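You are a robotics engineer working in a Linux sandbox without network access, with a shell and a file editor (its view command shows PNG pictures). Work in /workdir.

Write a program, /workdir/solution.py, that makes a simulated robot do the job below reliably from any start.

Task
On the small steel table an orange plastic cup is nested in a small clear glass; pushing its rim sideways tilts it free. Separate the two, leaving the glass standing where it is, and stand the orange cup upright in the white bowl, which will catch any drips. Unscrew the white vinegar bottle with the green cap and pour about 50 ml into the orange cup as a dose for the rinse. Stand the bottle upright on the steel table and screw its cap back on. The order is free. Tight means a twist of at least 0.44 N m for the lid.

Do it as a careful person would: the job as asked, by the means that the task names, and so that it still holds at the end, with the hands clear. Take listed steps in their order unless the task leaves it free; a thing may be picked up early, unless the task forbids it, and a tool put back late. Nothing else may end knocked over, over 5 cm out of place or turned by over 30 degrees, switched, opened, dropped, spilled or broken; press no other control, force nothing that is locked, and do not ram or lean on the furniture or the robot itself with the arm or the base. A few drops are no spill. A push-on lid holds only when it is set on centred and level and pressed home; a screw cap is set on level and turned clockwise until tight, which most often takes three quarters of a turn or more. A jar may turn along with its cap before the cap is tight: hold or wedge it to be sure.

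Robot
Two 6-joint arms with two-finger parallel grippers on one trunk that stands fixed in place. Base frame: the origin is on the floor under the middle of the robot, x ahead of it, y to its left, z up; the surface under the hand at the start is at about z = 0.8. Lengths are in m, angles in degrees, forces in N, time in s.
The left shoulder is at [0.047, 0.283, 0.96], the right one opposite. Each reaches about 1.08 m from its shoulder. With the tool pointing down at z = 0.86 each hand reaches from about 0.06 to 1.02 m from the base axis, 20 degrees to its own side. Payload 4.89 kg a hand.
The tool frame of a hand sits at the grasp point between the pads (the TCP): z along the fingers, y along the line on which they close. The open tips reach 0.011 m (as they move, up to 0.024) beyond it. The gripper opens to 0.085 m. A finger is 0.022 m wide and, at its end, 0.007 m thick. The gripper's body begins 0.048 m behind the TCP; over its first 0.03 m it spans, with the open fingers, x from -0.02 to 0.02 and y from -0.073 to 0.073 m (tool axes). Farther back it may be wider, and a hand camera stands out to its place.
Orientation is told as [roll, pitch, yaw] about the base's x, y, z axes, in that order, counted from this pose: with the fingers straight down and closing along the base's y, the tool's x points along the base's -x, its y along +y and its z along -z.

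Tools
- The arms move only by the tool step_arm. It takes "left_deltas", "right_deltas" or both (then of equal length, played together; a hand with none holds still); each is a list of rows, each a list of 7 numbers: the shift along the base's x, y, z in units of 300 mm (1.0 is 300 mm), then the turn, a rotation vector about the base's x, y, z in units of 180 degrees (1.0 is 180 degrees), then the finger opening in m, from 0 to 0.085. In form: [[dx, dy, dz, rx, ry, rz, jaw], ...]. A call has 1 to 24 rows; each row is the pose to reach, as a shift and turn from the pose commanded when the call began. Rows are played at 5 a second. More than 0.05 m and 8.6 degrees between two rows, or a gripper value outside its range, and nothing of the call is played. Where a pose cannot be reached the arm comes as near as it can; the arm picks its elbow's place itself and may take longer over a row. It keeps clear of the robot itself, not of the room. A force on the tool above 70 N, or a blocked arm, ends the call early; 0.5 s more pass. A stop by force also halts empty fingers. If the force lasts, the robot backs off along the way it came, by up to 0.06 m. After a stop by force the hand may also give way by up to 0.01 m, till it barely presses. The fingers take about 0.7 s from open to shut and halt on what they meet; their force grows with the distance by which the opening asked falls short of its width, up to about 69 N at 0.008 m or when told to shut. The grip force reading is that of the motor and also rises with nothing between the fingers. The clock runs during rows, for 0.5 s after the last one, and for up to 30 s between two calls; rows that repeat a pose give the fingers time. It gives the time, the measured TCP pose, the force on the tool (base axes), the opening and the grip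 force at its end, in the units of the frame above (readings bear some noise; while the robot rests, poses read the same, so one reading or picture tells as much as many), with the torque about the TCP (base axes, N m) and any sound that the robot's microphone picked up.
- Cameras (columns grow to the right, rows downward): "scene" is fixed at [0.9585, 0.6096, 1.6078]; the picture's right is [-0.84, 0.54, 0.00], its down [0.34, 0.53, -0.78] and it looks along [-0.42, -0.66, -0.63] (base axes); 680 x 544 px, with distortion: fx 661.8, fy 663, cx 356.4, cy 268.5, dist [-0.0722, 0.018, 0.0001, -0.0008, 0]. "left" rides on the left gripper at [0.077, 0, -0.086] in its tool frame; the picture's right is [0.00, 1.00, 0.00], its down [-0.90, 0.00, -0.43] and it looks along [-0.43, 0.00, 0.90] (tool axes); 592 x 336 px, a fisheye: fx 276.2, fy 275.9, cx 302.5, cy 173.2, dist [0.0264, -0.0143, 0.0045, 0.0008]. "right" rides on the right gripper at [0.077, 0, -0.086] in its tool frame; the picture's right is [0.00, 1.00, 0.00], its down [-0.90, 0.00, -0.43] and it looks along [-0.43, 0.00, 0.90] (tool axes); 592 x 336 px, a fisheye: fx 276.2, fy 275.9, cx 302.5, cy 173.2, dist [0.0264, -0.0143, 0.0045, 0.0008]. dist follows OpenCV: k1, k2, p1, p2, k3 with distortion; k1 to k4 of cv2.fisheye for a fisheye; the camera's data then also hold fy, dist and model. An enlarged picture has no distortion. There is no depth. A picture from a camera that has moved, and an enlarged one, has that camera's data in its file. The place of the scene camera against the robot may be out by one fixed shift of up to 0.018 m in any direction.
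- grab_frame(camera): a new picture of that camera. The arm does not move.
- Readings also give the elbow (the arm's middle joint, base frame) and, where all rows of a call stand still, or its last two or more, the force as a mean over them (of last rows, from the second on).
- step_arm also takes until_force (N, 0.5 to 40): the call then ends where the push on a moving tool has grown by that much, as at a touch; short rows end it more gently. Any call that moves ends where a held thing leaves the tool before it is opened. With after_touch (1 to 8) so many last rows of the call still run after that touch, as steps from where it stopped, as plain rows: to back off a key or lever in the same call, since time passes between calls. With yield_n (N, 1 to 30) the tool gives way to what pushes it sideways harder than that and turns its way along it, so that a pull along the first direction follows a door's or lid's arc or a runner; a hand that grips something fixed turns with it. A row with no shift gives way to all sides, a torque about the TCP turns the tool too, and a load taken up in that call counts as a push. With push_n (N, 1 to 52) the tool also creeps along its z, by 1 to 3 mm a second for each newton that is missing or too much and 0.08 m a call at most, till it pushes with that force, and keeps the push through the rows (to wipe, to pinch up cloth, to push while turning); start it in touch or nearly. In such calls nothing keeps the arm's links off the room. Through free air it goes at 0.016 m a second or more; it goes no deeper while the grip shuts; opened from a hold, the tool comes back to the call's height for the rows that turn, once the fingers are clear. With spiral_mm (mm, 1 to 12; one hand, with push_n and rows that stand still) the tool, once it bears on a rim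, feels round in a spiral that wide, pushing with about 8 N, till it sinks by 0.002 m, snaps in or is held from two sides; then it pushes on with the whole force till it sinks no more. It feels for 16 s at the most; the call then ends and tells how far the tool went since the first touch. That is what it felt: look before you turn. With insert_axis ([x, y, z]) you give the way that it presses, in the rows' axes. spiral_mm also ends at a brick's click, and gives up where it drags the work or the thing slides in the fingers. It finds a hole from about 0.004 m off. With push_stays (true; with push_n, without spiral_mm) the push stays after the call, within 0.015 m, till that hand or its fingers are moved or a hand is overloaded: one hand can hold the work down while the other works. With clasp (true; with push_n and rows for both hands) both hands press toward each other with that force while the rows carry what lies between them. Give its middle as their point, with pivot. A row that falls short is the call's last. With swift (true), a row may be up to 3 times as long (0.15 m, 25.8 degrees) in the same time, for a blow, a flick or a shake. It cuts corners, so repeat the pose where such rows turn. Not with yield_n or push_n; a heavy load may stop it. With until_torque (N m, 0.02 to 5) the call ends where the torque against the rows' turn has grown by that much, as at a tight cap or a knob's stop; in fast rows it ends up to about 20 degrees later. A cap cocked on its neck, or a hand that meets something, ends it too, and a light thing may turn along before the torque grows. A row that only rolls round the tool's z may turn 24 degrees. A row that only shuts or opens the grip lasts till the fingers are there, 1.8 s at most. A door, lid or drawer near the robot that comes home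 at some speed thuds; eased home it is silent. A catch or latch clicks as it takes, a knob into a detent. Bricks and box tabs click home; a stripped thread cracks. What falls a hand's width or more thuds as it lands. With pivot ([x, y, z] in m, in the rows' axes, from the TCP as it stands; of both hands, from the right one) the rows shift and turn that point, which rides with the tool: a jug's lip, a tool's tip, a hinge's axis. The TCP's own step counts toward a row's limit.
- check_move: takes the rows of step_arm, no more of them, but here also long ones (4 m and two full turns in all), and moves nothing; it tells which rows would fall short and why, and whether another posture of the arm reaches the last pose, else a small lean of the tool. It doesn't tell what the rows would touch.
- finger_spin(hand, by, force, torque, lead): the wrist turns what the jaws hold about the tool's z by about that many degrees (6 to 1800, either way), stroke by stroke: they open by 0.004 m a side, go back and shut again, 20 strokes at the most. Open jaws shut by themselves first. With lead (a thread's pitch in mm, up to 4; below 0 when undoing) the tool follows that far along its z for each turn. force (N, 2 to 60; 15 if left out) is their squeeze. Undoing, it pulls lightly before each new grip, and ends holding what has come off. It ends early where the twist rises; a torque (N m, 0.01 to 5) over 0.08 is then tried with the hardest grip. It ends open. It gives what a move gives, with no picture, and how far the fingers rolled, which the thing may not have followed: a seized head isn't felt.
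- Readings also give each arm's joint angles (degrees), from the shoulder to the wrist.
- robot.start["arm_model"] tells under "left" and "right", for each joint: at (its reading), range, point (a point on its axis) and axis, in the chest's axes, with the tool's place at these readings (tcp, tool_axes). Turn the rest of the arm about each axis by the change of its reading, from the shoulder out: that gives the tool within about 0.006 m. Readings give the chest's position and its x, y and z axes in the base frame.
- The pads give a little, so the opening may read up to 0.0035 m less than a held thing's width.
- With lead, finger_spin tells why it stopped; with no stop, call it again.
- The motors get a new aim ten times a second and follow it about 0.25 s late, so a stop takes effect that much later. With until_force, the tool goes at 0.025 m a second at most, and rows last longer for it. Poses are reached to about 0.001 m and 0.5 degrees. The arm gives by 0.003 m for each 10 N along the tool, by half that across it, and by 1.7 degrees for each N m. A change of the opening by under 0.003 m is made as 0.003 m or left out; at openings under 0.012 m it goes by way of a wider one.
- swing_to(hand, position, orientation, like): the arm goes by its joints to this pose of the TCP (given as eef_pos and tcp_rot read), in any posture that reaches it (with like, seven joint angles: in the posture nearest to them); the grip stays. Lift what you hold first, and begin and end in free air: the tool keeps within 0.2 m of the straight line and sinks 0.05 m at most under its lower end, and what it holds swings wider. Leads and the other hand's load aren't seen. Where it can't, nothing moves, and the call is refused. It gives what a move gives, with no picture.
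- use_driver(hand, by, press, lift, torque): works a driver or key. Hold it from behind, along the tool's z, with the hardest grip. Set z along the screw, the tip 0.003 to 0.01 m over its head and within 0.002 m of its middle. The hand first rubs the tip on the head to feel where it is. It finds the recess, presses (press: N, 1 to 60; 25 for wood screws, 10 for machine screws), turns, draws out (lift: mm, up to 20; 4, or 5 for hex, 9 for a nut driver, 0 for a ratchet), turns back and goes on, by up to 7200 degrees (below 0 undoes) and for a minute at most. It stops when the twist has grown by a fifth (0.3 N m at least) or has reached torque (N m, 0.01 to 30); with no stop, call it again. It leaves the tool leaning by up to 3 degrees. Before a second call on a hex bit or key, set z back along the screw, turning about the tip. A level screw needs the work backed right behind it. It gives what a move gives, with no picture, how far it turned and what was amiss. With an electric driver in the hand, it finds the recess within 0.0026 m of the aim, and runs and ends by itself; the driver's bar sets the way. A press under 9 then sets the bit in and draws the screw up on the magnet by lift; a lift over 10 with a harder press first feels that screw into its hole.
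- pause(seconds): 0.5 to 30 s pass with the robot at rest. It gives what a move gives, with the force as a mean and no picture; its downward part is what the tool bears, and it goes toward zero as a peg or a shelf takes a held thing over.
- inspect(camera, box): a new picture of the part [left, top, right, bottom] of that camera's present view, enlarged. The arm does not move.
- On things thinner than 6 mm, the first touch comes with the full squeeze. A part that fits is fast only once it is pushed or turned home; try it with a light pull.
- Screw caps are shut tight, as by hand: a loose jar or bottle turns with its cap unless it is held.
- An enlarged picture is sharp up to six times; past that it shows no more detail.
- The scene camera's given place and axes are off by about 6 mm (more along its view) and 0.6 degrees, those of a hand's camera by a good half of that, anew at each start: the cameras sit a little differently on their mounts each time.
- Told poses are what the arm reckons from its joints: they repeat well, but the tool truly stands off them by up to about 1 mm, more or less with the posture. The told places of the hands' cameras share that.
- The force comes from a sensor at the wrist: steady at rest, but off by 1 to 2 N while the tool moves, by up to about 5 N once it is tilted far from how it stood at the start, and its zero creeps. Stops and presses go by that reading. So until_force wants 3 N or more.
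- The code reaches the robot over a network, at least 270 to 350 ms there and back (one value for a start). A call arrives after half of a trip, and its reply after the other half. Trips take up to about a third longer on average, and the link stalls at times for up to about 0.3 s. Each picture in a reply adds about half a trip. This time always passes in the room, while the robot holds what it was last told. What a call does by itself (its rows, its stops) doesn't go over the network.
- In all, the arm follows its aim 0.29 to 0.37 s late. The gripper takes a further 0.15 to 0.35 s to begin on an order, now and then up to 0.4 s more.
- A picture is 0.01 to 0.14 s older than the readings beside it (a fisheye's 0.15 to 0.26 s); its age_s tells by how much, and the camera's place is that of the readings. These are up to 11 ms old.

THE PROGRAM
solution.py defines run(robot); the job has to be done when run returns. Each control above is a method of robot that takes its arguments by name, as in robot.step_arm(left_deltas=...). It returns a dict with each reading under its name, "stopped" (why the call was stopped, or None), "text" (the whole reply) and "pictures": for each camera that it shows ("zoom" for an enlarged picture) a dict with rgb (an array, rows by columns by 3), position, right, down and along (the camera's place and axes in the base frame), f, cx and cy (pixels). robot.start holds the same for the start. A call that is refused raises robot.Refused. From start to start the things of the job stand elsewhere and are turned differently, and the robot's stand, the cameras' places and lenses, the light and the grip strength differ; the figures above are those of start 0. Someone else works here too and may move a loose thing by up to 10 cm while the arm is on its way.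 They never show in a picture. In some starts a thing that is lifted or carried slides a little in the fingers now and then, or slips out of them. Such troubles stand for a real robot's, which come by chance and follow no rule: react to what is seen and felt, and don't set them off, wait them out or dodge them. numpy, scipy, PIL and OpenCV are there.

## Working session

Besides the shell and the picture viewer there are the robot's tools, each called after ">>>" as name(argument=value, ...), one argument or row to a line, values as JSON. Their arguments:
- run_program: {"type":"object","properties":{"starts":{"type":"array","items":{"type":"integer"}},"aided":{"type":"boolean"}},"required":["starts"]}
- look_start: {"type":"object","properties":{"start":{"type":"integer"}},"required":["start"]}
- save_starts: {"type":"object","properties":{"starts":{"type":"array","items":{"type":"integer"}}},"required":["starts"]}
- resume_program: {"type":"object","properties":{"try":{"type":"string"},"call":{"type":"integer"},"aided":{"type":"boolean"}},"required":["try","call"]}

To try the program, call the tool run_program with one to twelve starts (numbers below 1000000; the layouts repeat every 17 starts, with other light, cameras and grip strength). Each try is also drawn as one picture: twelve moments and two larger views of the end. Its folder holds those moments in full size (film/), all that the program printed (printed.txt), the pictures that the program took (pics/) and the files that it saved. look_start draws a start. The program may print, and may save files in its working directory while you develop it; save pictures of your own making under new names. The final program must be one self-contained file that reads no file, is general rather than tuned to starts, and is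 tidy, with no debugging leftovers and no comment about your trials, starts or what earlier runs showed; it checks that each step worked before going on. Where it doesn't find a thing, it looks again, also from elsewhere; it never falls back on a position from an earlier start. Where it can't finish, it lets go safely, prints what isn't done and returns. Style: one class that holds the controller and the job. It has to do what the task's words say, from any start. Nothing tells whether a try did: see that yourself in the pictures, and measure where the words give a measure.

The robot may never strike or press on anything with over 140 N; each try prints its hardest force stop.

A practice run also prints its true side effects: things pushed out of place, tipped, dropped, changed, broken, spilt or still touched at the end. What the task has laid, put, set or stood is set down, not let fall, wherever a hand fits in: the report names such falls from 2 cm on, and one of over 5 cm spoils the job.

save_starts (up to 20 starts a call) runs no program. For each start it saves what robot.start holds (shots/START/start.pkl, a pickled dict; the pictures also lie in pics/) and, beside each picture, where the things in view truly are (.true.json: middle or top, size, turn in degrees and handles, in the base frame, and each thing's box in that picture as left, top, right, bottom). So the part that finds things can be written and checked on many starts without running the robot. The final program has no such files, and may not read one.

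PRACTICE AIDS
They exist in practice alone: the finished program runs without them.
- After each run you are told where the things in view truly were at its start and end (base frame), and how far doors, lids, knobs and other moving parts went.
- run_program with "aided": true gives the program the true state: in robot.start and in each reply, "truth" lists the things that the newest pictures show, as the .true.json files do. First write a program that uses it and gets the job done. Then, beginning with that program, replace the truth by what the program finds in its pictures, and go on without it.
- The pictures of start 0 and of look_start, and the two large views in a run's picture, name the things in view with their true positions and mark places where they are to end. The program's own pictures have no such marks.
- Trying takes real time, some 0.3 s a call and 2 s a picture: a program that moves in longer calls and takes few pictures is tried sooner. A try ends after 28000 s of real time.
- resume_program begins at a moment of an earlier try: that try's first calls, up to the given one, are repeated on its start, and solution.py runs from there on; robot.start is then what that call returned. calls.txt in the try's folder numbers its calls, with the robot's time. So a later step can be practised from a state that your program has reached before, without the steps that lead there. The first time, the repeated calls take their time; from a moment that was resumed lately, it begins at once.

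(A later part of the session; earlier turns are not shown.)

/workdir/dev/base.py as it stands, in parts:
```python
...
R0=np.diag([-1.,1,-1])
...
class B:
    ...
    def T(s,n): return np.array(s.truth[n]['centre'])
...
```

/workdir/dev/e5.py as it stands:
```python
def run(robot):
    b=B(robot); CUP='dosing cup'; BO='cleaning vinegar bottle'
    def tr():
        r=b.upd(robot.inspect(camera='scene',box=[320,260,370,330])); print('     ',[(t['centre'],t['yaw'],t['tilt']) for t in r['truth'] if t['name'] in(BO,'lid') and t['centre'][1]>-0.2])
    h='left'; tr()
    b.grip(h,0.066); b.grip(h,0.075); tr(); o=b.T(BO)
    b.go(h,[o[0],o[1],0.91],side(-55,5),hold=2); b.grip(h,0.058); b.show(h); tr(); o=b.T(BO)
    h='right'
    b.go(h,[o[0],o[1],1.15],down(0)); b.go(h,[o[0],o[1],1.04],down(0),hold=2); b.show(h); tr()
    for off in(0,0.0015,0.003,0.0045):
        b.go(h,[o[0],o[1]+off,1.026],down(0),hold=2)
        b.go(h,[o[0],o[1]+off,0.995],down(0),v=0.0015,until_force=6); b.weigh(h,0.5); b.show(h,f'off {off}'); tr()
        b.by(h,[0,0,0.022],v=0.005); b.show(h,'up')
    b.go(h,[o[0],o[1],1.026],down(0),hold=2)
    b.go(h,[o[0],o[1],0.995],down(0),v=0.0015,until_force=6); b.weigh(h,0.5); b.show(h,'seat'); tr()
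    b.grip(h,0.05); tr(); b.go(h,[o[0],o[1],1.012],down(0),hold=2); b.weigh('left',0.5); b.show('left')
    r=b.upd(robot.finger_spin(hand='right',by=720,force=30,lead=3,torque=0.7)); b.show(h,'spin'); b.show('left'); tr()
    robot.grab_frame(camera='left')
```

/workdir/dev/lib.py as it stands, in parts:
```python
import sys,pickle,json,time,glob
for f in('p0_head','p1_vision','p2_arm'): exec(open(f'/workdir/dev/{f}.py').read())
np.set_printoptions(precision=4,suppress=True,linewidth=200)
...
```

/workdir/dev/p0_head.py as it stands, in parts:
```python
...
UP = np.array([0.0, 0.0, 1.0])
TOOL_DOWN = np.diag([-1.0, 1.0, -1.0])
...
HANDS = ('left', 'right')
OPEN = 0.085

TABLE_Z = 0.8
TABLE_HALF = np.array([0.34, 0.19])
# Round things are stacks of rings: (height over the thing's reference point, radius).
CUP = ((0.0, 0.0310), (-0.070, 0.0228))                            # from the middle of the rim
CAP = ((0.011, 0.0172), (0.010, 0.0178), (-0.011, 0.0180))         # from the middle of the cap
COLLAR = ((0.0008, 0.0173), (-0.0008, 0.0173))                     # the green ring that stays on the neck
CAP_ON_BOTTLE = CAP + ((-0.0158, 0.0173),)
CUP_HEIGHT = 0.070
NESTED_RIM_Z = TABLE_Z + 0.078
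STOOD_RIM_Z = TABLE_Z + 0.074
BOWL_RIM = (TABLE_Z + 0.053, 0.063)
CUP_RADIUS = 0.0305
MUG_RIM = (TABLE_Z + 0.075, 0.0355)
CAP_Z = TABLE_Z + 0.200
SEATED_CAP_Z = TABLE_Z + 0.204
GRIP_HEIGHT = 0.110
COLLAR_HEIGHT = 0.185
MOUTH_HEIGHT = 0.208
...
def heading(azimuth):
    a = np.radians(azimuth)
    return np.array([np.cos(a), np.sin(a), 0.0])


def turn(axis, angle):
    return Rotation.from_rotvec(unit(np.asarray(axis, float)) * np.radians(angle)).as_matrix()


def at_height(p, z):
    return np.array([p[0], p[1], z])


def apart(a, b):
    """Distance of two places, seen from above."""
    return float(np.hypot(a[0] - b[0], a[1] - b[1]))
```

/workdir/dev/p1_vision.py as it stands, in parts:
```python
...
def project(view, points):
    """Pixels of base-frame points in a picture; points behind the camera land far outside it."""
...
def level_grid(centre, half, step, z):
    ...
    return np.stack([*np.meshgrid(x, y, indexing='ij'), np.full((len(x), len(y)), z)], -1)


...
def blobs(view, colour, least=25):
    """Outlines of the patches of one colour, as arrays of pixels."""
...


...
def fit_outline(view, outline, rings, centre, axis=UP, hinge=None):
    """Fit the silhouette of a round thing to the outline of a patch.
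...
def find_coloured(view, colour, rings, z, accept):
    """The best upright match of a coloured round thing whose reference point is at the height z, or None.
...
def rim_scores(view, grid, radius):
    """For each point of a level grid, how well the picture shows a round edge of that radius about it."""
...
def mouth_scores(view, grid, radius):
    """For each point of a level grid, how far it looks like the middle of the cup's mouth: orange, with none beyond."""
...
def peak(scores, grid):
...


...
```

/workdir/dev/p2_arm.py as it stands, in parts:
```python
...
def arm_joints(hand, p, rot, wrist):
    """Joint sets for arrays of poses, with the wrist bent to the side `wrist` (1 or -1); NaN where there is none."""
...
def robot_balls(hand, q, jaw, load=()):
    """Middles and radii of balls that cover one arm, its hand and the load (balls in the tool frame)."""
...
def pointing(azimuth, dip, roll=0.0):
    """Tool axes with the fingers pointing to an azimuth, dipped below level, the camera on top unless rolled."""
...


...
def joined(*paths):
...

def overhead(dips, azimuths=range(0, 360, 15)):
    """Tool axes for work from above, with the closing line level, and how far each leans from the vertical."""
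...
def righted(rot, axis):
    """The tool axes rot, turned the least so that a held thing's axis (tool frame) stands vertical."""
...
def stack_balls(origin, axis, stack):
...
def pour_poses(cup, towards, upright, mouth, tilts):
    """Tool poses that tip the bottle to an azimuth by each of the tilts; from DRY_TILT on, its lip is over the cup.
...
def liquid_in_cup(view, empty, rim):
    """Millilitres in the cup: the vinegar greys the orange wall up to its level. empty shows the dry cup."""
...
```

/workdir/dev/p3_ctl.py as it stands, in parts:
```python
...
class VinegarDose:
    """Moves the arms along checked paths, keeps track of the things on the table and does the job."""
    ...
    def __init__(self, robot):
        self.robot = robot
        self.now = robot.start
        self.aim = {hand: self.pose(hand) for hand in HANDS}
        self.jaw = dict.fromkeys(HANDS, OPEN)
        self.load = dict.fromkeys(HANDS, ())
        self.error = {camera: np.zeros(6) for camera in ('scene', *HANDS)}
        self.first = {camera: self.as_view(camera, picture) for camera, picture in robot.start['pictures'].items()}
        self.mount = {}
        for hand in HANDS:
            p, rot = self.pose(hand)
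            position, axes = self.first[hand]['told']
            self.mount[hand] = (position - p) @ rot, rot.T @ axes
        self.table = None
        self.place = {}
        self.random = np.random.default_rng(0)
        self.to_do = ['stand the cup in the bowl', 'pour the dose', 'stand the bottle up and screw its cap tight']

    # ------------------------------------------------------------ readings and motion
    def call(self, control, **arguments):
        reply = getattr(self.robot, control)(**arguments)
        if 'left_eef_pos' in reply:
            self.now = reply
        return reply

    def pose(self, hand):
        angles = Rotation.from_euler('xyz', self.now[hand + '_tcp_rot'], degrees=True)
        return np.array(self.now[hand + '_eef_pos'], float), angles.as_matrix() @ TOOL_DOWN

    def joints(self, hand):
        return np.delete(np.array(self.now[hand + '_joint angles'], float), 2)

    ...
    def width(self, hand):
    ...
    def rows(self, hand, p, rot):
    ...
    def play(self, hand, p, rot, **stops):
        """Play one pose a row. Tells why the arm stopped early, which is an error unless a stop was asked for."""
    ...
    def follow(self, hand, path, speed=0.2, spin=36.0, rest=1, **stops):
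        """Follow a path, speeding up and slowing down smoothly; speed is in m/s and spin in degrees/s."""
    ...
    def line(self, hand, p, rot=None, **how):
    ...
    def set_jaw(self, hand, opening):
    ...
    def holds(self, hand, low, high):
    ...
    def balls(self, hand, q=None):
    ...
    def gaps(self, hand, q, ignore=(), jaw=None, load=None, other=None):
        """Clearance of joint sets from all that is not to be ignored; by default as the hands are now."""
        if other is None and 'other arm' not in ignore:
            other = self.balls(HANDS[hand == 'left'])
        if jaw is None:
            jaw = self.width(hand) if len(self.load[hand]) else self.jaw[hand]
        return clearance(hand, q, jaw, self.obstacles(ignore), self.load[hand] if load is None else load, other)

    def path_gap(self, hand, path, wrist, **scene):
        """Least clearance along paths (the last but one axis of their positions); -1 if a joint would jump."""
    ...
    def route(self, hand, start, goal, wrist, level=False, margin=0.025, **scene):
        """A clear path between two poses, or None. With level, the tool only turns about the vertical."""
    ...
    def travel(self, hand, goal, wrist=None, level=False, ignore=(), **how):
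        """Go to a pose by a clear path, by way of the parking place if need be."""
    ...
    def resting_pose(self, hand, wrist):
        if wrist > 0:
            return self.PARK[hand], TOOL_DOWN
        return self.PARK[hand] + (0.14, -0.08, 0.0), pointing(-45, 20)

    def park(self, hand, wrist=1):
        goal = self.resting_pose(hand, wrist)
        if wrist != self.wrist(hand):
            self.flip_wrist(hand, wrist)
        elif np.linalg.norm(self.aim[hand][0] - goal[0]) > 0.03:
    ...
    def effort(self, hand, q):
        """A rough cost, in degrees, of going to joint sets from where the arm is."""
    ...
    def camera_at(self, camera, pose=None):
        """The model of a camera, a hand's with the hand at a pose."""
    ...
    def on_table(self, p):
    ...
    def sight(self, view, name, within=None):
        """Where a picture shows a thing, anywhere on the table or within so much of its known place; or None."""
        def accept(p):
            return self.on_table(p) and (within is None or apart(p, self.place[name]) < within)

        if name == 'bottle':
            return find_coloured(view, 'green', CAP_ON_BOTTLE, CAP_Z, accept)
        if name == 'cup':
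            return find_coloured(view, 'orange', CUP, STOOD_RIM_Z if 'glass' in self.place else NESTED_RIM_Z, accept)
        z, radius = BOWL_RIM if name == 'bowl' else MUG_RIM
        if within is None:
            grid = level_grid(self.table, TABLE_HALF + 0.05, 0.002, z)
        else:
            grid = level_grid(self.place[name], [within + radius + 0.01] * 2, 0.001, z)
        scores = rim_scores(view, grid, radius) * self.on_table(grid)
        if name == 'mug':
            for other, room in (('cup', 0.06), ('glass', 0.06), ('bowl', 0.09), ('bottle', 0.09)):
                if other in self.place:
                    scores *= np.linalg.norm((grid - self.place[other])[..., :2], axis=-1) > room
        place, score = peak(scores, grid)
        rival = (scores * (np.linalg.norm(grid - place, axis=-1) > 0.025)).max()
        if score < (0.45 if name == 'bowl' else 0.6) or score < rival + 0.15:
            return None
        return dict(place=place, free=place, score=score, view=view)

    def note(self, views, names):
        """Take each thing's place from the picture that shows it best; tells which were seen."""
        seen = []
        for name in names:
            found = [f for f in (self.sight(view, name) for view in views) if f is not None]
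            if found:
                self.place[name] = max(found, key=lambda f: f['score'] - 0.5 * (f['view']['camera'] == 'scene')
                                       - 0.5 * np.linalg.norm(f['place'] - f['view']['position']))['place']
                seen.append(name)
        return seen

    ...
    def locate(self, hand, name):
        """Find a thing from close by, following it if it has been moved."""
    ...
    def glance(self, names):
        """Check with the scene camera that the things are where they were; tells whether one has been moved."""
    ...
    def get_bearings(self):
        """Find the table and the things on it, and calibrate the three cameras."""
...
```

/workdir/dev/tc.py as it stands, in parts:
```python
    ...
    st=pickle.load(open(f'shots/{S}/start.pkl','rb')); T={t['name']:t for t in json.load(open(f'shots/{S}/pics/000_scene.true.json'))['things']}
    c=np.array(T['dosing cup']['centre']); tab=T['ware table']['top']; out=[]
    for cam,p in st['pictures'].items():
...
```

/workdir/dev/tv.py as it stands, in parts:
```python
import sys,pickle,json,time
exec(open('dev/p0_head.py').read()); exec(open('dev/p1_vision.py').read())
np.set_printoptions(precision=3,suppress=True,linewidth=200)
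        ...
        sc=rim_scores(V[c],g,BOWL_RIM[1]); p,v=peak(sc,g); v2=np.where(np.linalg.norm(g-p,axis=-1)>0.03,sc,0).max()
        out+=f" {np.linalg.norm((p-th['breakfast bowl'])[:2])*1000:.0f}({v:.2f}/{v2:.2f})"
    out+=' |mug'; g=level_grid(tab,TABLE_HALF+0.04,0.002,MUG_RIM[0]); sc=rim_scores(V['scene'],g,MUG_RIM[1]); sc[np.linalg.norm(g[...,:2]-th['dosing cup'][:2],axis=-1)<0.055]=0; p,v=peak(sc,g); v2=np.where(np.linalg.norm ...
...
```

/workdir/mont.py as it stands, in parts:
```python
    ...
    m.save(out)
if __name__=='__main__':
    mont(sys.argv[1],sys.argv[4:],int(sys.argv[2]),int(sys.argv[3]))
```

View /workdir/m.png

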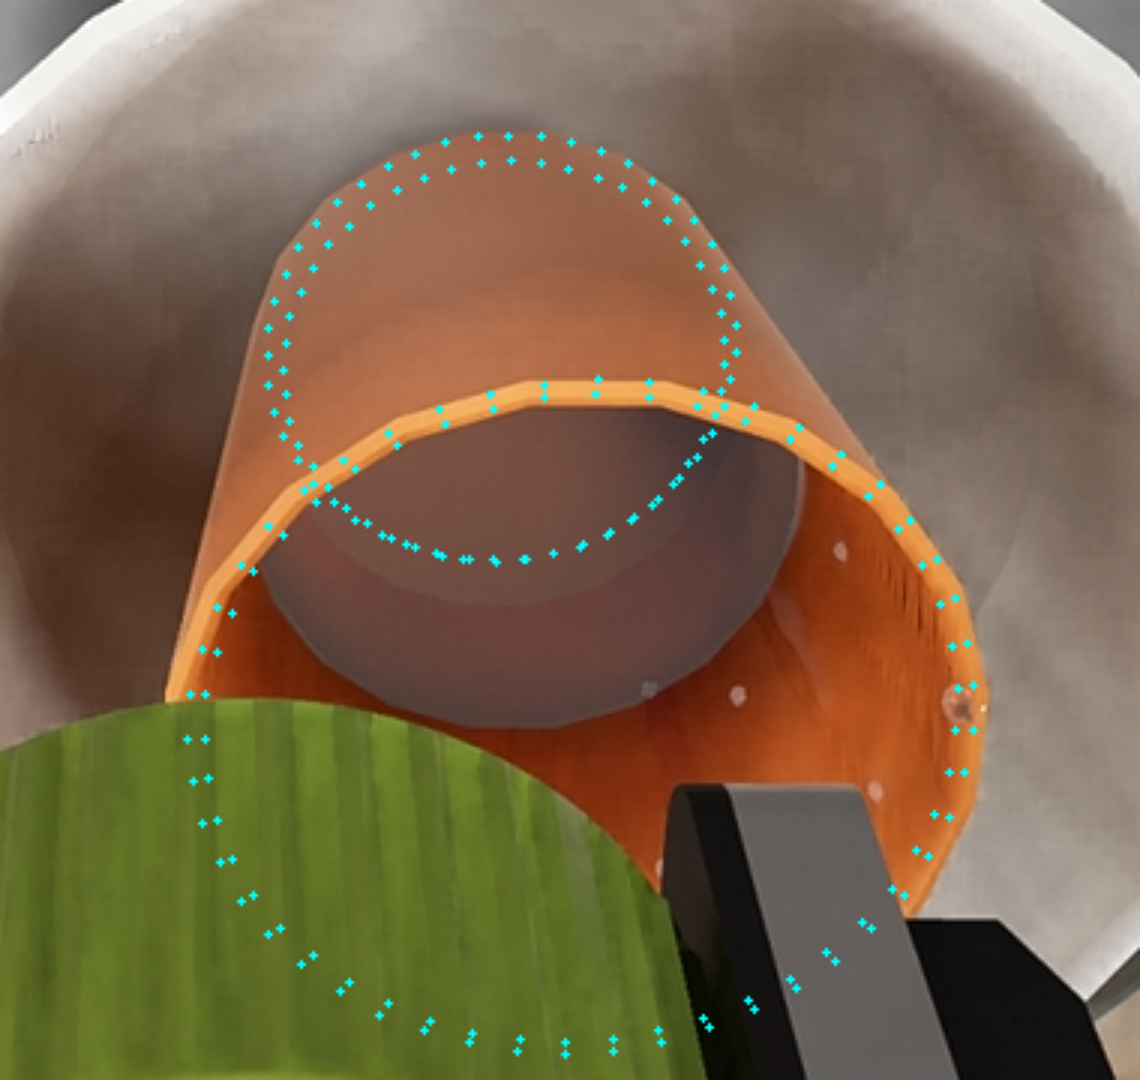

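```bash
cd /workdir; python3 - <<'EOF'
s=open('dev/p0_head.py').read()
s=s.replace("CUP = ((0.0, 0.0310), (-0.070, 0.0228)) ","CUP = ((0.0, 0.0313), (-0.070, 0.0243)) ")
open('dev/p0_head.py','w').write(s)

s=open('dev/p3_ctl.py').read()
s=s.replace('''        if wrist > 0:
            return self.PARK[hand], TOOL_DOWN
        return self.PARK[hand] + (0.14, -0.08, 0.0), pointing(-45, 20)
''','''        if wrist > 0:
            return self.PARK[hand], TOOL_DOWN
        side = 1 if hand == 'left' else -1
        return self.PARK[hand] + (0.14, -0.08 * side, 0.0), pointing(-45 * side, 20)

    def parked_balls(self, hand):
        return self.balls(hand, arm_joints(hand, *self.resting_pose(hand, 1), 1))
''')
s=s.replace("HANDS[hand == 'left']","OTHER[hand]")
a=s.index("        if name == 'bottle':\n            return find_coloured"); b=s.index("    def note(self")
s=s[:a]+'''        if name == 'bottle' and self.cap == 'on':
            return find_coloured(view, 'green', CAP_ON_BOTTLE, CAP_Z, accept)
        if name == 'bottle':
            return find_coloured(view, 'green', COLLAR, TABLE_Z + COLLAR_HEIGHT, accept)
        z, radius, least = dict(bowl=(*BOWL_RIM, 0.45), mug=(*MUG_RIM, 0.6),
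                                cup=(STOOD_RIM_Z if 'glass' in self.place else NESTED_RIM_Z, CUP_RADIUS, 1.25))[name]
        if within is None:
            grid = level_grid(self.table, TABLE_HALF + 0.05, 0.002, z)
        else:
            grid = level_grid(self.place[name], [within + radius + 0.014] * 2, radius / 70, z)
        scores = rim_scores(view, grid, radius) + (mouth_scores(view, grid, radius) if name == 'cup' else 0)
        scores *= self.on_table(grid)
        if name == 'mug':
            for other, room in (('cup', 0.06), ('glass', 0.06), ('bowl', 0.09), ('bottle', 0.09)):
                if other in self.place:
                    scores *= np.linalg.norm((grid - self.place[other])[..., :2], axis=-1) > room
        place, score = peak(scores, grid)
        rival = (scores * (np.linalg.norm(grid - place, axis=-1) > 0.025)).max()
        if score < max(least, rival + 0.15) or not accept(place):
            return None
        return dict(place=place, free=place, score=score - (name == 'cup'), view=view)

'''+s[b:]
s=s.replace("""        self.to_do = ['stand the cup in the bowl', 'pour the dose', 'stand the bottle up and screw its cap tight']
""","""        self.holder, self.helper = HANDS     # the hand for the bottle, and the one for its cap
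        self.held = {}                       # for each thing in a hand: its reference point and axis, in the tool frame
        self.cap = 'on'                      # 'on' the bottle, 'held', or 'loose' on the table
        self.poured = 0.0
        self.to_do = [STAND_CUP, POUR, CLOSE_BOTTLE]
""")
open('dev/p3_ctl.py','w').write(s)
s=open('dev/p0_head.py').read()
s=s.replace("OPEN = 0.085\n","""OTHER = dict(left='right', right='left')
OPEN = 0.085

STAND_CUP = 'stand the orange cup in the bowl'
POUR = 'pour the dose'
CLOSE_BOTTLE = 'stand the bottle up and screw its cap tight'
""")
open('dev/p0_head.py','w').write(s)
EOF
cat > dev/p4_job.py <<'EOF'
    # ------------------------------------------------------------ things in the hands

    def carry(self, hand, name, origin, axis):
        """Note that a hand holds a thing, whose reference point and axis are given in the tool frame."""
        self.held[name] = origin, axis
        self.load[hand] = stack_balls(origin, axis, dict(cup=CUP_BALLS, bottle=BOTTLE_BALLS, cap=CAP_BALLS)[name])

    def take(self, hand, name, place):
        p, rot = self.pose(hand)
        self.carry(hand, name, (place - p) @ rot, rot.T @ UP)

    def release(self, hand, name, opening=OPEN):
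        self.held.pop(name, None)
        self.load[hand] = ()
        self.set_jaw(hand, opening)

    def placing(self, name, place, rot):
        """The tool pose, close to the axes rot, that has a held thing upright at a place."""
        origin, axis = self.held[name]
        rot = righted(rot, axis)
        return place - rot @ origin, rot

    def seen_in_hand(self, hand, colour, rings, origin, axis, radius):
        """Where a held round thing sits now, in the tool frame, given where it sat; None if it is not seen."""
        p, rot = self.pose(hand)
        middle = origin + np.mean([height for height, _ in rings]) * axis
        view = self.picture(hand, p + rot @ middle, radius)
        spot = project(view, p + rot @ middle)
        outlines = [o for o in blobs(view, colour, 150) if np.linalg.norm(o - spot, axis=1).min() < view['rgb'].shape[1] / 2]
        fits = [fit_outline(view, outline, rings, p + rot @ origin, rot @ axis, rot[:, 1]) for outline in outlines]
        fits = [((centre - p) @ rot, up @ rot, borne) for centre, up, borne in fits if borne > 0.4]
        fits = [fit for fit in fits if np.linalg.norm(fit[0] - origin) < 0.025]
        return max(fits, key=lambda fit: fit[2])[:2] if fits else None

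    def check_hold(self, hand, name):
        """Make sure that the hand still holds the thing, and see whether it has slid in the fingers."""
        low, high = dict(cup=(0.05, 0.067), bottle=(0.058, 0.07), cap=(0.03, 0.04))[name]
        if not self.holds(hand, low, high):
            raise RuntimeError(f'the {name} has slipped out of the fingers')
        origin, axis = self.held[name]
        if name == 'bottle':
            seen = self.seen_in_hand(hand, 'green', COLLAR, origin + COLLAR_HEIGHT * axis, axis, 0.036)
            seen = seen and (seen[0] - COLLAR_HEIGHT * seen[1], seen[1])
        elif name == 'cup':
            seen = self.seen_in_hand(hand, 'orange', CUP, origin, axis, 0.065)
        else:
            seen = self.seen_in_hand(hand, 'green', CAP, origin, axis, 0.036)
        if seen is not None:
            self.carry(hand, name, *seen)
        return seen is not None

    # ------------------------------------------------------------ the cup

    def plan_cup(self):
        """The hand that moves the cup, and its axes at the glass and at the bowl."""
        options = []
        for hand, (dip, roll) in itertools.product(HANDS, [(90, 0), *itertools.product((80, 70, 60), (0, 180))]):
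            rots = np.array([pointing(azimuth, dip, roll) for azimuth in range(0, 360, 15)])
            ends = []
            for name in ('cup', 'bowl'):
                p = at_height(self.place[name], STOOD_RIM_Z) + np.outer([0, 0.045, 0.09], UP)
                q = arm_joints(hand, *np.broadcast_arrays(p[None, ..., None], rots[:, None])[::-1][::-1][:1][0][..., 0:1].transpose(3, 0, 1, 2), np.broadcast_to(rots[:, None], (24, 3, 3, 3)), 1)
                gap = self.gaps(hand, q, ('cup', name), OPEN, (), self.parked_balls(OTHER[hand])).min(1)
                ends.append((q[:, 0], np.where(gap > 0.008, 6000 * np.maximum(0.035 - gap, 0), 1e6)))
            (first, first_risk), (last, last_risk) = ends
            cost = (np.nan_to_num(np.abs(first[:, None] - last).sum(-1), nan=1e6) / 2 + 6 * (90 - dip)
                    + (first_risk + self.effort(hand, first) / 4)[:, None] + last_risk)
            a, b = np.unravel_index(cost.argmin(), cost.shape)
            options.append((cost[a, b], hand, rots[a], rots[b]))
        cost, *plan = min(options, key=lambda option: option[0])
        if cost >= 1e6:
            raise RuntimeError('neither hand reaches both the cup and the bowl')
        return plan

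    def reach_cup(self):
        """Bring open fingers round the cup's rim, following the cup if it is moved meanwhile."""
        for _ in range(4):
            hand, rot, at_bowl = self.plan_cup()
            self.park(OTHER[hand])
            self.travel(hand, (self.place['cup'] + 0.075 * UP, rot), wrist=1, rest=2)
            expected = self.place['cup']
            if not self.note([self.picture(hand)], ['cup']):
                self.locate(hand, 'cup')
            elif apart(self.place['cup'], expected) < 0.02:
                self.line(hand, self.place['cup'] + 0.035 * UP, speed=0.08, rest=2)
                seen = self.sight(self.picture(hand), 'cup', 0.008)
                if seen is not None and not self.feel(hand, seen['place'] - 0.003 * UP, force=5):
                    self.place['cup'] = seen['place']
                    if self.sight(self.picture(hand), 'cup', 0.008) is not None:
                        return hand, at_bowl
                self.line(hand, self.place['cup'] + 0.075 * UP, speed=0.08)
        raise RuntimeError('the fingers did not get round the cup')

    def free_cup(self, hand):
        """Grip the cup, push its rim sideways so that it tilts free, and lift it out of the glass."""
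        self.set_jaw(hand, 0.057)
        self.take(hand, 'cup', self.place['cup'])
        self.check_hold(hand, 'cup')
        self.place.setdefault('glass', self.place['cup'])
        p, rot = self.aim[hand]
        tilt = turn(np.cross(UP, rot[:, 1]), 4.0)
        heel = self.place['cup'] - CUP_HEIGHT * UP + CUP[1][1] * rot[:, 1]
        self.line(hand, heel + tilt @ (p - heel), tilt @ rot, speed=0.01, spin=6)
        self.line(hand, p + 0.025 * UP, rot, speed=0.03, spin=6, rest=0)
        self.line(hand, p + 0.085 * UP, speed=0.06, rest=2)
        del self.place['cup']
        self.check_hold(hand, 'cup')

    def stand_cup(self):
        hand, rot = self.reach_cup()
        self.free_cup(hand)
        self.glance(['bowl', 'bottle'])
        for _ in range(4):
            over = at_height(self.place['bowl'], STOOD_RIM_Z + 0.08)
            self.travel(hand, self.placing('cup', over, rot), level=True, speed=0.12, rest=2)
            self.check_hold(hand, 'cup')
            view = self.picture(hand)
            if self.sight(view, 'bowl', 0.006) is not None:
                break
            if not self.note([view], ['bowl']) and not self.glance(['bowl']):
                self.travel(hand, self.placing('cup', over + 0.1 * UP, rot), level=True, speed=0.12, rest=2)
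                self.note([self.picture(hand)], ['bowl'])
        else:
            raise RuntimeError('the bowl is not under the cup')
        self.note([view], ['bowl'])
        rim = at_height(self.place['bowl'], STOOD_RIM_Z)
        self.line(hand, *self.placing('cup', rim + 0.06 * UP, rot), speed=0.06, rest=0)
        self.feel(hand, self.placing('cup', rim - 0.004 * UP, rot)[0], force=4)
        self.check_hold(hand, 'cup')
        p, rot = self.pose(hand)
        if (p + rot @ self.held['cup'][0])[2] > STOOD_RIM_Z + 0.006:
            raise RuntimeError('the cup does not reach the floor of the bowl')
        self.release(hand, 'cup')
        self.place['cup'] = rim
        self.line(hand, p + 0.075 * UP, speed=0.08, rest=2)
        view = self.picture(hand)
        if len(self.note([view], ['cup', 'bowl'])) < 2 or apart(self.place['cup'], self.place['bowl']) > 0.015:
            raise RuntimeError('the cup does not stand in the bowl')
        self.to_do.remove(STAND_CUP)

    # ------------------------------------------------------------ taking and opening the bottle

    def tippings(self, hand, wrist, rot, foot):
        """Clear ways to tip the bottle over the cup, best first: (cost, azimuth, tool axes before, joints before).

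        rot are any tool axes with the bottle vertical, and foot is the middle of its foot in the tool frame.
        """
        axis = rot.T @ UP
        scene = dict(jaw=0.064, load=stack_balls(foot, axis, BOTTLE_BALLS), other=self.parked_balls(OTHER[hand]))
        facing = np.degrees(np.arctan2(rot[1, 2], rot[0, 2]))
        sides = np.array([-110, -90, -70, -50, 50, 70, 90, 110])
        found = []
        for towards in range(0, 360, 15):
            uprights = np.array([turn(UP, towards + side - facing) @ rot for side in sides])
            p, rots = pour_poses(self.place['cup'], towards, uprights, foot + MOUTH_HEIGHT * axis, TILTS)
            room = self.path_gap(hand, (p, rots), wrist, ignore=('bottle', 'cup', 'bowl', 'table'), **scene)
            for k in np.flatnonzero(room > 0.012):
                if self.path_gap(hand, (p[k], rots[k]), wrist, ignore=('bottle',), **scene) > 0.005:
                    q = arm_joints(hand, p[k], rots[k], wrist)
                    cost = (4000 * max(0.045 - room[k], 0) + 1.5 * abs(abs(sides[k]) - 90)
                            + np.ptp(q[:, :5], axis=0).sum() / 4 + 2 * max(35 - np.abs(q[:, 4]).min(), 0))
                    found.append((cost, towards, uprights[k], q[0]))
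        return sorted(found, key=lambda way: way[0])

    def cap_axes(self, hand, other, heights=(0.0, 0.03, 0.06)):
        """Tool axes, pointing down, for work on the bottle's cap with room to turn either way; None if out of reach."""
        rots, _ = overhead((90,), range(0, 360, 20))
        p = at_height(self.place['bottle'], CAP_Z + 0.012) + np.outer(heights, UP)
        q = arm_joints(hand, p, rots[:, None], 1)
        gap = self.gaps(hand, q, ('bottle',), 0.055, (), other).min(1)
        if np.sum(gap > 0.008) < len(rots) - 2:
            return None
        return rots[np.argmin(np.where(gap > 0.008, np.abs(q[:, 0, 5]), 1e6))]

    def plan_bottle(self):
        """The hand that takes the bottle from the side, its wrist's posture and its axes."""
        grip = at_height(self.place['bottle'], TABLE_Z + GRIP_HEIGHT)
        options = []
        for hand, wrist, dip in itertools.product(HANDS, (-1, 1), (5, 12)):
            rots = np.array([pointing(azimuth, dip) for azimuth in range(-180, 180, 10)])
            inwards = np.array([0.11, 0.07, 0.035, 0, 0, 0])[:, None] * rots[:, None, :, 2]
            p = grip - inwards + np.outer([0, 0, 0, 0, 0.05, 0.10], UP)
            scene = dict(ignore=('bottle',), jaw=OPEN, load=(), other=self.parked_balls(OTHER[hand]))
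            room = self.path_gap(hand, (p, rots[:, None]), wrist, **scene)
            usable = np.flatnonzero(room > 0.01)
            ways = self.tippings(hand, wrist, rots[0], -GRIP_HEIGHT * UP @ rots[0]) if len(usable) else []
            for k in usable if ways else ():
                q = arm_joints(hand, p[k], rots[k], wrist)
                cost, towards, upright, _ = min(ways, key=lambda way: way[0] + np.abs(way[3] - q[-1]).sum() / 3)
                cost += (np.abs(arm_joints(hand, *self.first_tip(towards, upright, rots[k]), wrist) - q[-1]).sum() / 3
                         + 5000 * max(0.04 - room[k], 0) + 2 * max(35 - np.abs(q[:, 4]).min(), 0)
                         + 5 * dip + 100 * (hand == 'right'))
                options.append((cost, hand, wrist, rots[k], q[3], towards, upright))
        for _, hand, wrist, rot, q, towards, upright in sorted(options, key=lambda option: option[0]):
            if self.cap_axes(OTHER[hand], robot_balls(hand, q, 0.064)) is None:
                continue
            load = stack_balls(-GRIP_HEIGHT * UP @ rot, UP @ rot, BOTTLE_BALLS)
            if self.route(hand, (grip + 0.03 * UP, rot), self.first_tip(towards, upright, rot), wrist, level=True,
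                          ignore=('bottle',), jaw=0.064, load=load, other=self.parked_balls(OTHER[hand])) is not None:
                return hand, wrist, rot
        return None

    def first_tip(self, towards, upright, rot):
        p, rots = pour_poses(self.place['cup'], towards, upright, (MOUTH_HEIGHT - GRIP_HEIGHT) * UP @ rot, TILTS[:1])
        return p[0], rots[0]

    def bottle_stays(self, within):
        """Look at the bottle's top with the helping hand; tells whether it stands where it was."""
        expected = self.place['bottle']
        seen = self.sight(self.picture(self.helper, expected, 0.04), 'bottle', 0.02)
        if seen is None:
            self.note([self.picture(self.helper)], ['bottle']) or self.glance(['bottle'])
            return False
        self.place['bottle'] = seen['place']
        return apart(seen['place'], expected) < within

    def take_bottle(self):
        """Grip the standing bottle from the side, with the other hand looking on from above."""
        for _ in range(4):
            self.glance(['bottle', 'bowl', 'cup'])
            plan = self.plan_bottle()
            if plan is None:
                raise RuntimeError('the bottle stands where the two hands cannot work on it')
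            hand, wrist, rot = plan
            self.holder, self.helper = hand, OTHER[hand]
            self.park(self.helper)
            grip = at_height(self.place['bottle'], TABLE_Z + GRIP_HEIGHT)
            self.travel(hand, (grip - 0.11 * rot[:, 2], rot), wrist=wrist)
            above = self.cap_axes(self.helper, robot_balls(hand, arm_joints(hand, grip, rot, wrist), OPEN))
            self.travel(self.helper, (at_height(grip, CAP_Z + 0.07), above), wrist=1, rest=2)
            if not self.bottle_stays(0.012):
                continue
            grip = at_height(self.place['bottle'], TABLE_Z + GRIP_HEIGHT)
            self.line(hand, grip - 0.055 * rot[:, 2], speed=0.08)
            if self.bottle_stays(0.003) and not self.feel(hand, grip, force=6) and self.bottle_stays(0.004):
                self.grip_bottle()
                return
            self.line(hand, grip - 0.11 * rot[:, 2], speed=0.08)
        raise RuntimeError('the fingers did not get round the bottle')

    def grip_bottle(self):
        self.set_jaw(self.holder, 0.072)
        self.set_jaw(self.holder, 0.054)
        if not self.holds(self.holder, 0.058, 0.07):
            raise RuntimeError('the bottle is not between the fingers')
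        self.take(self.holder, 'bottle', at_height(self.place['bottle'], TABLE_Z))

    def spin(self, by, force, torque):
        """Turn the cap with the helping hand, following its thread; gives the reply."""
        hand = self.helper
        reply = self.call('finger_spin', hand=hand, by=by, force=force, torque=torque, lead=3 * np.sign(by))
        self.aim[hand] = self.pose(hand)
        return reply

    def onto_cap(self, z):
        """Bring the helping hand's open fingers round the cap on the bottle."""
        hand = self.helper
        self.set_jaw(hand, 0.056)
        if self.feel(hand, at_height(self.place['bottle'], z + 0.012), force=6):
            self.line(hand, self.aim[hand][0] + 0.05 * UP, speed=0.08)
            raise RuntimeError('the fingers met the cap on their way down')

    def unscrew(self):
        hand = self.helper
        rot = self.cap_axes(hand, self.balls(self.holder))
        self.travel(hand, (at_height(self.place['bottle'], CAP_Z + 0.06), rot), wrist=1, rest=2)
        if not self.bottle_stays(0.015):
            raise RuntimeError('the cap is not seen on the bottle')
        self.take(self.holder, 'bottle', at_height(self.place['bottle'], TABLE_Z))
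        self.line(hand, at_height(self.place['bottle'], CAP_Z + 0.045), speed=0.06, rest=0)
        self.onto_cap(CAP_Z)
        for force, torque in ((30, 1.5), (45, 2.0), (60, 3.0)):
            if 'come off' in self.spin(-720, force, torque)['text']:
                break
        else:
            self.set_jaw(hand, 0.056)
            raise RuntimeError('the cap does not come off')
        self.jaw[hand] = self.width(hand) - 0.004
        self.cap = 'held'
        self.take(hand, 'cap', at_height(self.place['bottle'], self.pose(hand)[0][2] - 0.012))
        self.place['bottle'] = at_height(self.place['bottle'], TABLE_Z + COLLAR_HEIGHT)
        if self.feel(hand, self.aim[hand][0] + 0.035 * UP, force=8):
            raise RuntimeError('the cap still hangs on the bottle')
        self.check_hold(hand, 'cap')
        self.check_hold(self.holder, 'bottle')

    # ------------------------------------------------------------ pouring

    def watching_pose(self, towards, postures):
        """A pose of the helping hand that shows its camera the inside of the cup, clear of the pouring arm."""
        hand = self.helper
        offset, axes = self.mount[hand]
        sight = axes @ np.array([0.0, -np.sin(0.30), np.cos(0.30)])
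        in_tool = np.stack([np.cross(axes[:, 0], sight), axes[:, 0], sight], -1)
        choices = np.array(list(itertools.product(range(-120, 121, 20), range(0, 360, 30), (0.19, 0.23, 0.28))))
        looks = np.array([pointing(towards + side + 180, 60, roll) for side, roll, _ in choices])
        rot = looks @ in_tool.T
        p = self.place['cup'] - 0.012 * UP - choices[:, 2:] * looks[..., 2] - rot @ offset
        q = arm_joints(hand, p, rot, 1)
        middles, radii = self.balls(self.holder, postures)
        gap = self.gaps(hand, q, ('bottle',), other=(middles.reshape(-1, 3), np.tile(radii, len(postures))))
        over_cup = np.linalg.norm((p - self.place['cup'])[:, :2], axis=1) < 0.07
        cost = (self.effort(hand, q) / 4 + 5000 * np.maximum(0.04 - gap, 0) + 800 * choices[:, 2] + 100 * over_cup
                + np.abs(choices[:, 0]) / 3 + np.where(gap > 0.015, 0, 1e6))
        return (p[cost.argmin()], rot[cost.argmin()]) if cost.min() < 1e6 else None

    def tip_path(self, tilts):
        foot, axis = self.held['bottle']
        towards, upright = self.tipping
        return pour_poses(self.place['cup'], towards, righted(upright, axis), foot + MOUTH_HEIGHT * axis, np.asarray(tilts, float))

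    def tip(self, tilt, spin=18.0):
        p, rot = self.tip_path(np.linspace(self.tilt, tilt, int(abs(tilt - self.tilt) / 4) + 2)[1:])
        start = tuple(part[None] for part in self.aim[self.holder])
        self.tilt = tilt
        self.follow(self.holder, joined(start, (p, rot)), speed=0.08, spin=spin, rest=0)

    def bring_bottle(self):
        """Lift the bottle, hold it upright beside the bowl, and put the other hand where it looks into the cup."""
        hand = self.holder
        self.park(self.helper)
        for _ in range(4):
            self.glance(['cup', 'bowl'])
            foot, axis = self.held['bottle']
            ways = self.tippings(hand, self.wrist(hand), righted(self.aim[hand][1], axis), foot)
            ways.sort(key=lambda way: way[0] + np.abs(way[3] - self.joints(hand)).sum() / 3)
            if self.tilt is None:
                self.line(hand, self.aim[hand][0] + 0.03 * UP, speed=0.04)
                self.tilt = 0.0
                self.check_hold(hand, 'bottle')
            for _, towards, upright, _ in ways[:25]:
                self.tipping = towards, upright
                p, rot = self.tip_path(TILTS)
                watch = self.watching_pose(towards, arm_joints(hand, p, rot, self.wrist(hand)))
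                path = watch and self.route(hand, self.aim[hand], (p[0], rot[0]), self.wrist(hand), True, ignore=('bottle',))
                if path is not None:
                    break
            else:
                raise RuntimeError('there is no room to pour')
            self.follow(hand, path, speed=0.1, spin=25)
            self.check_hold(hand, 'bottle')
            self.travel(self.helper, watch, ignore=('bottle',), rest=2)
            view = self.picture(self.helper, self.place['cup'] - 0.012 * UP, 0.058)
            seen = self.sight(view, 'cup', 0.015)
            if seen is not None:
                self.place['cup'] = seen['place']
                return view
            self.note([self.picture(self.helper)], ['cup', 'bowl'])
            self.park(self.helper)
        raise RuntimeError('the cup is not where it is looked for')

    def gauge(self):
        """Millilitres in the cup, and the time at which they were seen."""
        view = self.picture(self.helper, self.place['cup'] - 0.012 * UP, 0.058)
        seen = self.sight(view, 'cup', 0.008)
        if seen is None:
            raise RuntimeError('the cup has been moved')
        self.poured = liquid_in_cup(view, self.dry_cup, seen['place'])
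        return self.poured, self.now['time']

    def pour(self):
        self.dry_cup = self.bring_bottle()
        self.tip(DRY_TILT)
        self.check_hold(self.holder, 'bottle')
        before, then = self.gauge()
        flow, tilt = 0.0, self.tilt
        for _ in range(120):
            if before < 1.5:
                tilt += np.interp(tilt, [55, 75], [3.0, 1.6])
            else:
                wanted = np.clip((self.DOSE - before) / 4, 2.5, 6.0)
                tilt += np.clip(0.25 * (wanted - flow), -0.8, 0.8) * np.interp(tilt, [55, 80], [2.0, 1.0])
            if tilt > TILTS[-1]:
                raise RuntimeError('the bottle has run dry')
            self.tip(tilt)
            amount, time = self.gauge()
            flow = (amount - before) / (time - then)
            if amount + 1.3 * max(flow, 0) > self.DOSE - 1:
                self.tip(tilt - 8, spin=30)
                self.call('pause', seconds=1.5)
                amount, time = self.gauge()
                if amount > self.DOSE - 4:
                    break
                flow = 2.5
            before, then = amount, time
        else:
            raise RuntimeError('the vinegar does not run')
        self.to_do.remove(POUR)

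    def return_bottle(self):
        """Right the bottle, stand it where it stood, let it settle, and grip it again."""
        hand = self.holder
        if self.tilt > 0:
            self.tip(0.0)
        self.park(self.helper)
        self.check_hold(hand, 'bottle')
        stand = at_height(self.place['bottle'], TABLE_Z)
        self.travel(hand, self.placing('bottle', stand + 0.03 * UP, self.grip_axes), level=True, ignore=('bottle',), speed=0.1, spin=25)
        self.check_hold(hand, 'bottle')
        self.line(hand, *self.placing('bottle', stand + 0.015 * UP, self.grip_axes), speed=0.04, rest=0)
        if not self.feel(hand, self.aim[hand][0] - 0.035 * UP, force=7, speed=0.012):
            raise RuntimeError('the bottle does not meet the table')
        self.tilt = None
        self.set_jaw(hand, 0.068)
        self.release(hand, 'bottle', 0.08)
        self.line(hand, at_height(self.aim[hand][0], TABLE_Z + GRIP_HEIGHT), self.grip_axes, speed=0.03, spin=10)
        self.grip_bottle()

    # ------------------------------------------------------------ closing the bottle

    def line_up_cap(self):
        """Hold the cap level and centred over the bottle's mouth."""
        hand = self.helper
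        rot = self.cap_axes(hand, self.balls(self.holder))
        self.travel(hand, self.placing('cap', at_height(self.place['bottle'], SEATED_CAP_Z + 0.055), rot), ignore=('bottle',), rest=2)
        for _ in range(5):
            before = self.aim[hand][0]
            if not self.check_hold(hand, 'cap') or not self.bottle_stays(0.02):
                raise RuntimeError('the cap and the neck are not both seen')
            goal = self.placing('cap', at_height(self.place['bottle'], SEATED_CAP_Z + 0.035), self.aim[hand][1])
            self.line(hand, goal[0] + (self.aim[hand][0] - self.pose(hand)[0]), goal[1], speed=0.04, spin=10, rest=2)
            if np.linalg.norm(self.aim[hand][0] - before) < 0.0008:
                return

    def cap_height(self):
        p, rot = self.pose(self.helper)
        return (p + rot @ self.held['cap'][0])[2]

    def seat_cap(self):
        hand = self.helper
        for _ in range(4):
            self.line_up_cap()
            over = self.aim[hand][0]
            self.line(hand, over - 0.014 * UP, speed=0.04, rest=0)
            self.feel(hand, over - 0.039 * UP, force=5, speed=0.008)
            self.check_hold(hand, 'cap')
            if self.cap_height() > SEATED_CAP_Z + 0.004:
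                self.play(hand, *(np.array([part] * 3) for part in self.aim[hand]), push_n=8, spiral_mm=4)
                self.check_hold(hand, 'cap')
            if self.cap_height() < SEATED_CAP_Z + 0.003:
                self.release(hand, 'cap', 0.056)
                self.cap = 'on'
                return
            self.line(hand, over, speed=0.04)
        raise RuntimeError('the cap does not sit down on the neck')

    def tighten(self):
        hand = self.helper
        self.line(hand, at_height(self.place['bottle'], SEATED_CAP_Z + 0.011), righted(self.aim[hand][1], -UP), speed=0.02, spin=10)
        for _ in range(4):
            if 'torque asked' in self.spin(720, 30, 0.7)['text']:
                break
        else:
            raise RuntimeError('the cap does not get tight')
        self.jaw[hand] = 0.056
        self.line(hand, at_height(self.place['bottle'], CAP_Z + 0.06), speed=0.05, rest=2)
        self.place['bottle'] = at_height(self.place['bottle'], CAP_Z)
        if not self.bottle_stays(0.003):
            raise RuntimeError('the cap does not sit level on the bottle')
        self.to_do.remove(CLOSE_BOTTLE)

    def leave_bottle(self):
        hand = self.holder
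        self.set_jaw(hand, 0.068)
        self.release(hand, 'bottle')
        self.line(hand, self.aim[hand][0] - 0.11 * self.aim[hand][1][:, 2], speed=0.08)

    # ------------------------------------------------------------ the job

    def work(self):
        self.get_bearings()
        self.stand_cup()
        self.take_bottle()
        self.grip_axes = self.aim[self.holder][1]
        self.tilt = None
        self.unscrew()
        self.pour()
        self.return_bottle()
        self.seat_cap()
        self.tighten()
        self.leave_bottle()
        self.park(self.helper)
        self.park(self.holder, self.wrist(self.holder))


def run(robot):
    VinegarDose(robot).work()
EOF
python3 - <<'EOF'
s=open('/workdir/dev/p4_job.py').read()
a=s.index("                q = arm_joints(hand, *np.broadcast_arrays"); b=s.index("                gap = self.gaps(hand, q, ('cup', name)")
s=s[:a]+"                q = arm_joints(hand, p, rots[:, None], 1)\n"+s[b:]
open('/workdir/dev/p4_job.py','w').write(s)
EOF
cat > dev/mock.py <<'EOF'
# kinematic mock: true places instead of pictures
import sys,pickle,json,time,traceback
for f in('p0_head','p1_vision','p2_arm'): exec(open(f'/workdir/dev/{f}.py').read())
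exec(open('/workdir/dev/p3_ctl.py').read()+open('/workdir/dev/p4_job.py').read())
np.set_printoptions(precision=3,suppress=True,linewidth=200)
def layout(S):
    st=pickle.load(open(f'/workdir/shots/{S}/start.pkl','rb')); T={}
    for c in('scene','left','right'):
        for t in json.load(open(f'/workdir/shots/{S}/pics/000_{c}.true.json'))['things']: T.setdefault(t['name'],np.array(t.get('centre',t.get('top',[0,0,0])),float))
    P=dict(bottle=at_height(T['cleaning vinegar bottle'],CAP_Z),cup=at_height(T['dosing cup'],NESTED_RIM_Z),bowl=at_height(T['breakfast bowl'],BOWL_RIM[0]))
    if 'breakfast cup' in T: P['mug']=at_height(T['breakfast cup'],MUG_RIM[0])
    return st,T['ware table'],P
class Bot:
    class Refused(Exception): pass
    def __init__(s,st):
        s.start=st; s.r={k:v for k,v in st.items() if k!='pictures'}; s.rows=0; s.calls=0; s.cmd={}; s.job=None; s.mingap={}
        for h in HANDS: s.cmd[h]=(np.array(st[h+'_eef_pos']),Rotation.from_euler('xyz',st[h+'_tcp_rot'],degrees=True).as_matrix()@TOOL_DOWN)
    def put(s,h,p,R,wrist=None):
        w=wrist or (1 if s.r[h+'_joint angles'][5]>0 else -1); q=arm_joints(h,p,R,w)
        if not np.isfinite(q).all() or (q<JOINT_LOW-5).any() or (q>JOINT_HIGH+5).any(): raise Exception(f'mock: {h} out of range {q} at {p}')
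        s.cmd[h]=(p,R); s.r=dict(s.r); s.r[h+'_eef_pos']=list(p); s.r[h+'_tcp_rot']=list(Rotation.from_matrix(R@TOOL_DOWN).as_euler('xyz',degrees=True)); s.r[h+'_joint angles']=list(np.insert(q,2,0))
    def done(s,dt,**k):
        s.calls+=1; s.r=dict(s.r,time=s.r['time']+dt+0.85,stopped=None,text=''); s.r.update(k); return s.r
    def step_arm(s,left_deltas=None,right_deltas=None,**k):
        h='left' if left_deltas else 'right'; rows=np.array(left_deltas or right_deltas); assert 0<len(rows)<=24; p0,R0=s.cmd[h]; prev=np.zeros(7)
        for r in rows:
            assert np.linalg.norm(r[:3]-prev[:3])*0.3<=0.05,'row too long'
            assert np.degrees((Rotation.from_rotvec(r[3:6]*np.pi)*Rotation.from_rotvec(prev[3:6]*np.pi).inv()).magnitude())<=8.6,'turn too big'
            prev=r; s.put(h,p0+r[:3]*0.3,Rotation.from_rotvec(r[3:6]*np.pi).as_matrix()@R0)
        j=rows[-1,6]; s.r[h+'_width']={0.057:0.061,0.054:0.0635}.get(round(j,4),0.0347 if j<0.034 else j); s.rows+=len(rows)
        return s.done(len(rows)*0.2)
    def pause(s,seconds): return s.done(seconds)
    def swing_to(s,hand,position,orientation,like):
        s.put(hand,np.array(position),Rotation.from_euler('xyz',orientation,degrees=True).as_matrix()@TOOL_DOWN,1 if like[5]>0 else -1); return s.done(4)
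    def finger_spin(s,hand,by,**k):
        s.r[hand+'_width']=0.0347 if by<0 else 0.052; return s.done(20,text='come off torque asked')
class Mock(VinegarDose):
    def __init__(s,bot,tab,P): super().__init__(bot); s.P=P; s.tab=tab; s.vol=0; s.log=[]
    def picture(s,camera,middle=None,radius=None): s.robot.done(0); return s.camera_at(camera)
    def sight(s,view,name,within=None):
        if name not in s.P: return None
        p=s.P[name] if name!='cup' or 'glass' not in s.place else at_height(s.P['bowl'],STOOD_RIM_Z)
        if name=='bottle' and s.cap!='on': p=at_height(p,0.985)
        if within and apart(p,s.place[name])>within: return None
        return dict(place=p,free=p,score=1,view=view)
    def seen_in_hand(s,hand,colour,rings,origin,axis,radius): return origin,axis
    def feel(s,hand,p,force=6,speed=0.02):
        if force==7: s.line(hand,s.aim[hand][0]-0.015*UP); return True
        return super().feel(hand,p,force,speed)
    def gauge(s):
        s.vol=min(60,s.vol+max(0,s.tilt-95)*3); return s.vol,s.now['time']
    def plan_cup(s):
        r=super().plan_cup(); s.log.append(f'cup:{r[0][0]} lean {np.degrees(np.arccos(-r[1][2,2])):.0f}'); return r
    def plan_bottle(s):
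        t=time.time(); r=super().plan_bottle()
        if r: s.log.append(f'bot:{r[0][0]} w{r[1]} az {np.degrees(np.arctan2(r[2][1,2],r[2][0,2])):.0f} dip {-np.degrees(np.arcsin(r[2][2,2])):.0f} ({time.time()-t:.1f}s)')
        return r
    def bring_bottle(s):
        v=super().bring_bottle(); u=s.tipping[1]; s.log.append(f'to {s.tipping[0]} az {np.degrees(np.arctan2(u[1,2],u[0,2])):.0f}'); return v
def trial(S,seed=None,verbose=False):
    st,tab,P=layout(S); global find_table; find_table=lambda v:tab
    what=''
    if seed is not None:
        g=np.random.default_rng(seed); R=dict(bottle=0.033,cup=0.036,bowl=0.064,mug=0.05)
        while True:
            n=['bottle','cup','bowl'][g.integers(3)]; p=P[n]+heading(g.uniform(0,360))*g.uniform(0.05,0.1)
            if (np.abs(p-tab)[:2]<TABLE_HALF-R[n]).all() and all(apart(p,P[m])>R[n]+R[m]+0.02 for m in P if m!=n): break
        P[n]=p; what=n
    bot=Bot(st); m=Mock(bot,tab,P); t=time.time(); res='ok'
    try: m.work()
    except Exception as e:
        res='FAIL '+str(e)[:90]+' @ '+'>'.join(f.name for f in traceback.extract_tb(e.__traceback__)[2:5])
        if verbose: traceback.print_exc()
    print(S,seed,what,'B',P['bottle'][:2],'W',P['bowl'][:2],'C',P['cup'][:2],res,'|',' '.join(m.log),f'| t {bot.r["time"]:.0f} calls {bot.calls} cpu {time.time()-t:.0f}',flush=True)
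    return res=='ok'
if __name__=='__main__':
    a=sys.argv[1:]
    if a[0]=='r':
        print(sum(trial(k%17,k) for k in range(int(a[1]),int(a[2]))))
    elif a[0]=='v': trial(int(a[1])%17,int(a[1]) if len(a)>2 else None,True)
    else:
        for S in a: trial(int(S))
EOF
export OMP_NUM_THREADS=1; python3 dev/mock.py v 0
```

```text
0 None  B [0.593 0.033] W [0.426 0.132] C [0.74 0.16] FAIL 'NoneType' object is not subscriptable @ unscrew>travel>route | cup:l lean 0 bot:l w-1 az 10 dip 5 (2.1s) | t 137 calls 66 cpu 3Traceback (most recent call last):
  File "/workdir/dev/mock.py", line 70, in trial
    try: m.work()
         ~~~~~~^^
  File "<string>", line 877, in work
  File "<string>", line 667, in unscrew
  File "<string>", line 173, in travel
  File "<string>", line 135, in route
  File "<string>", line 135, in <genexpr>
TypeError: 'NoneType' object is not subscriptable
```

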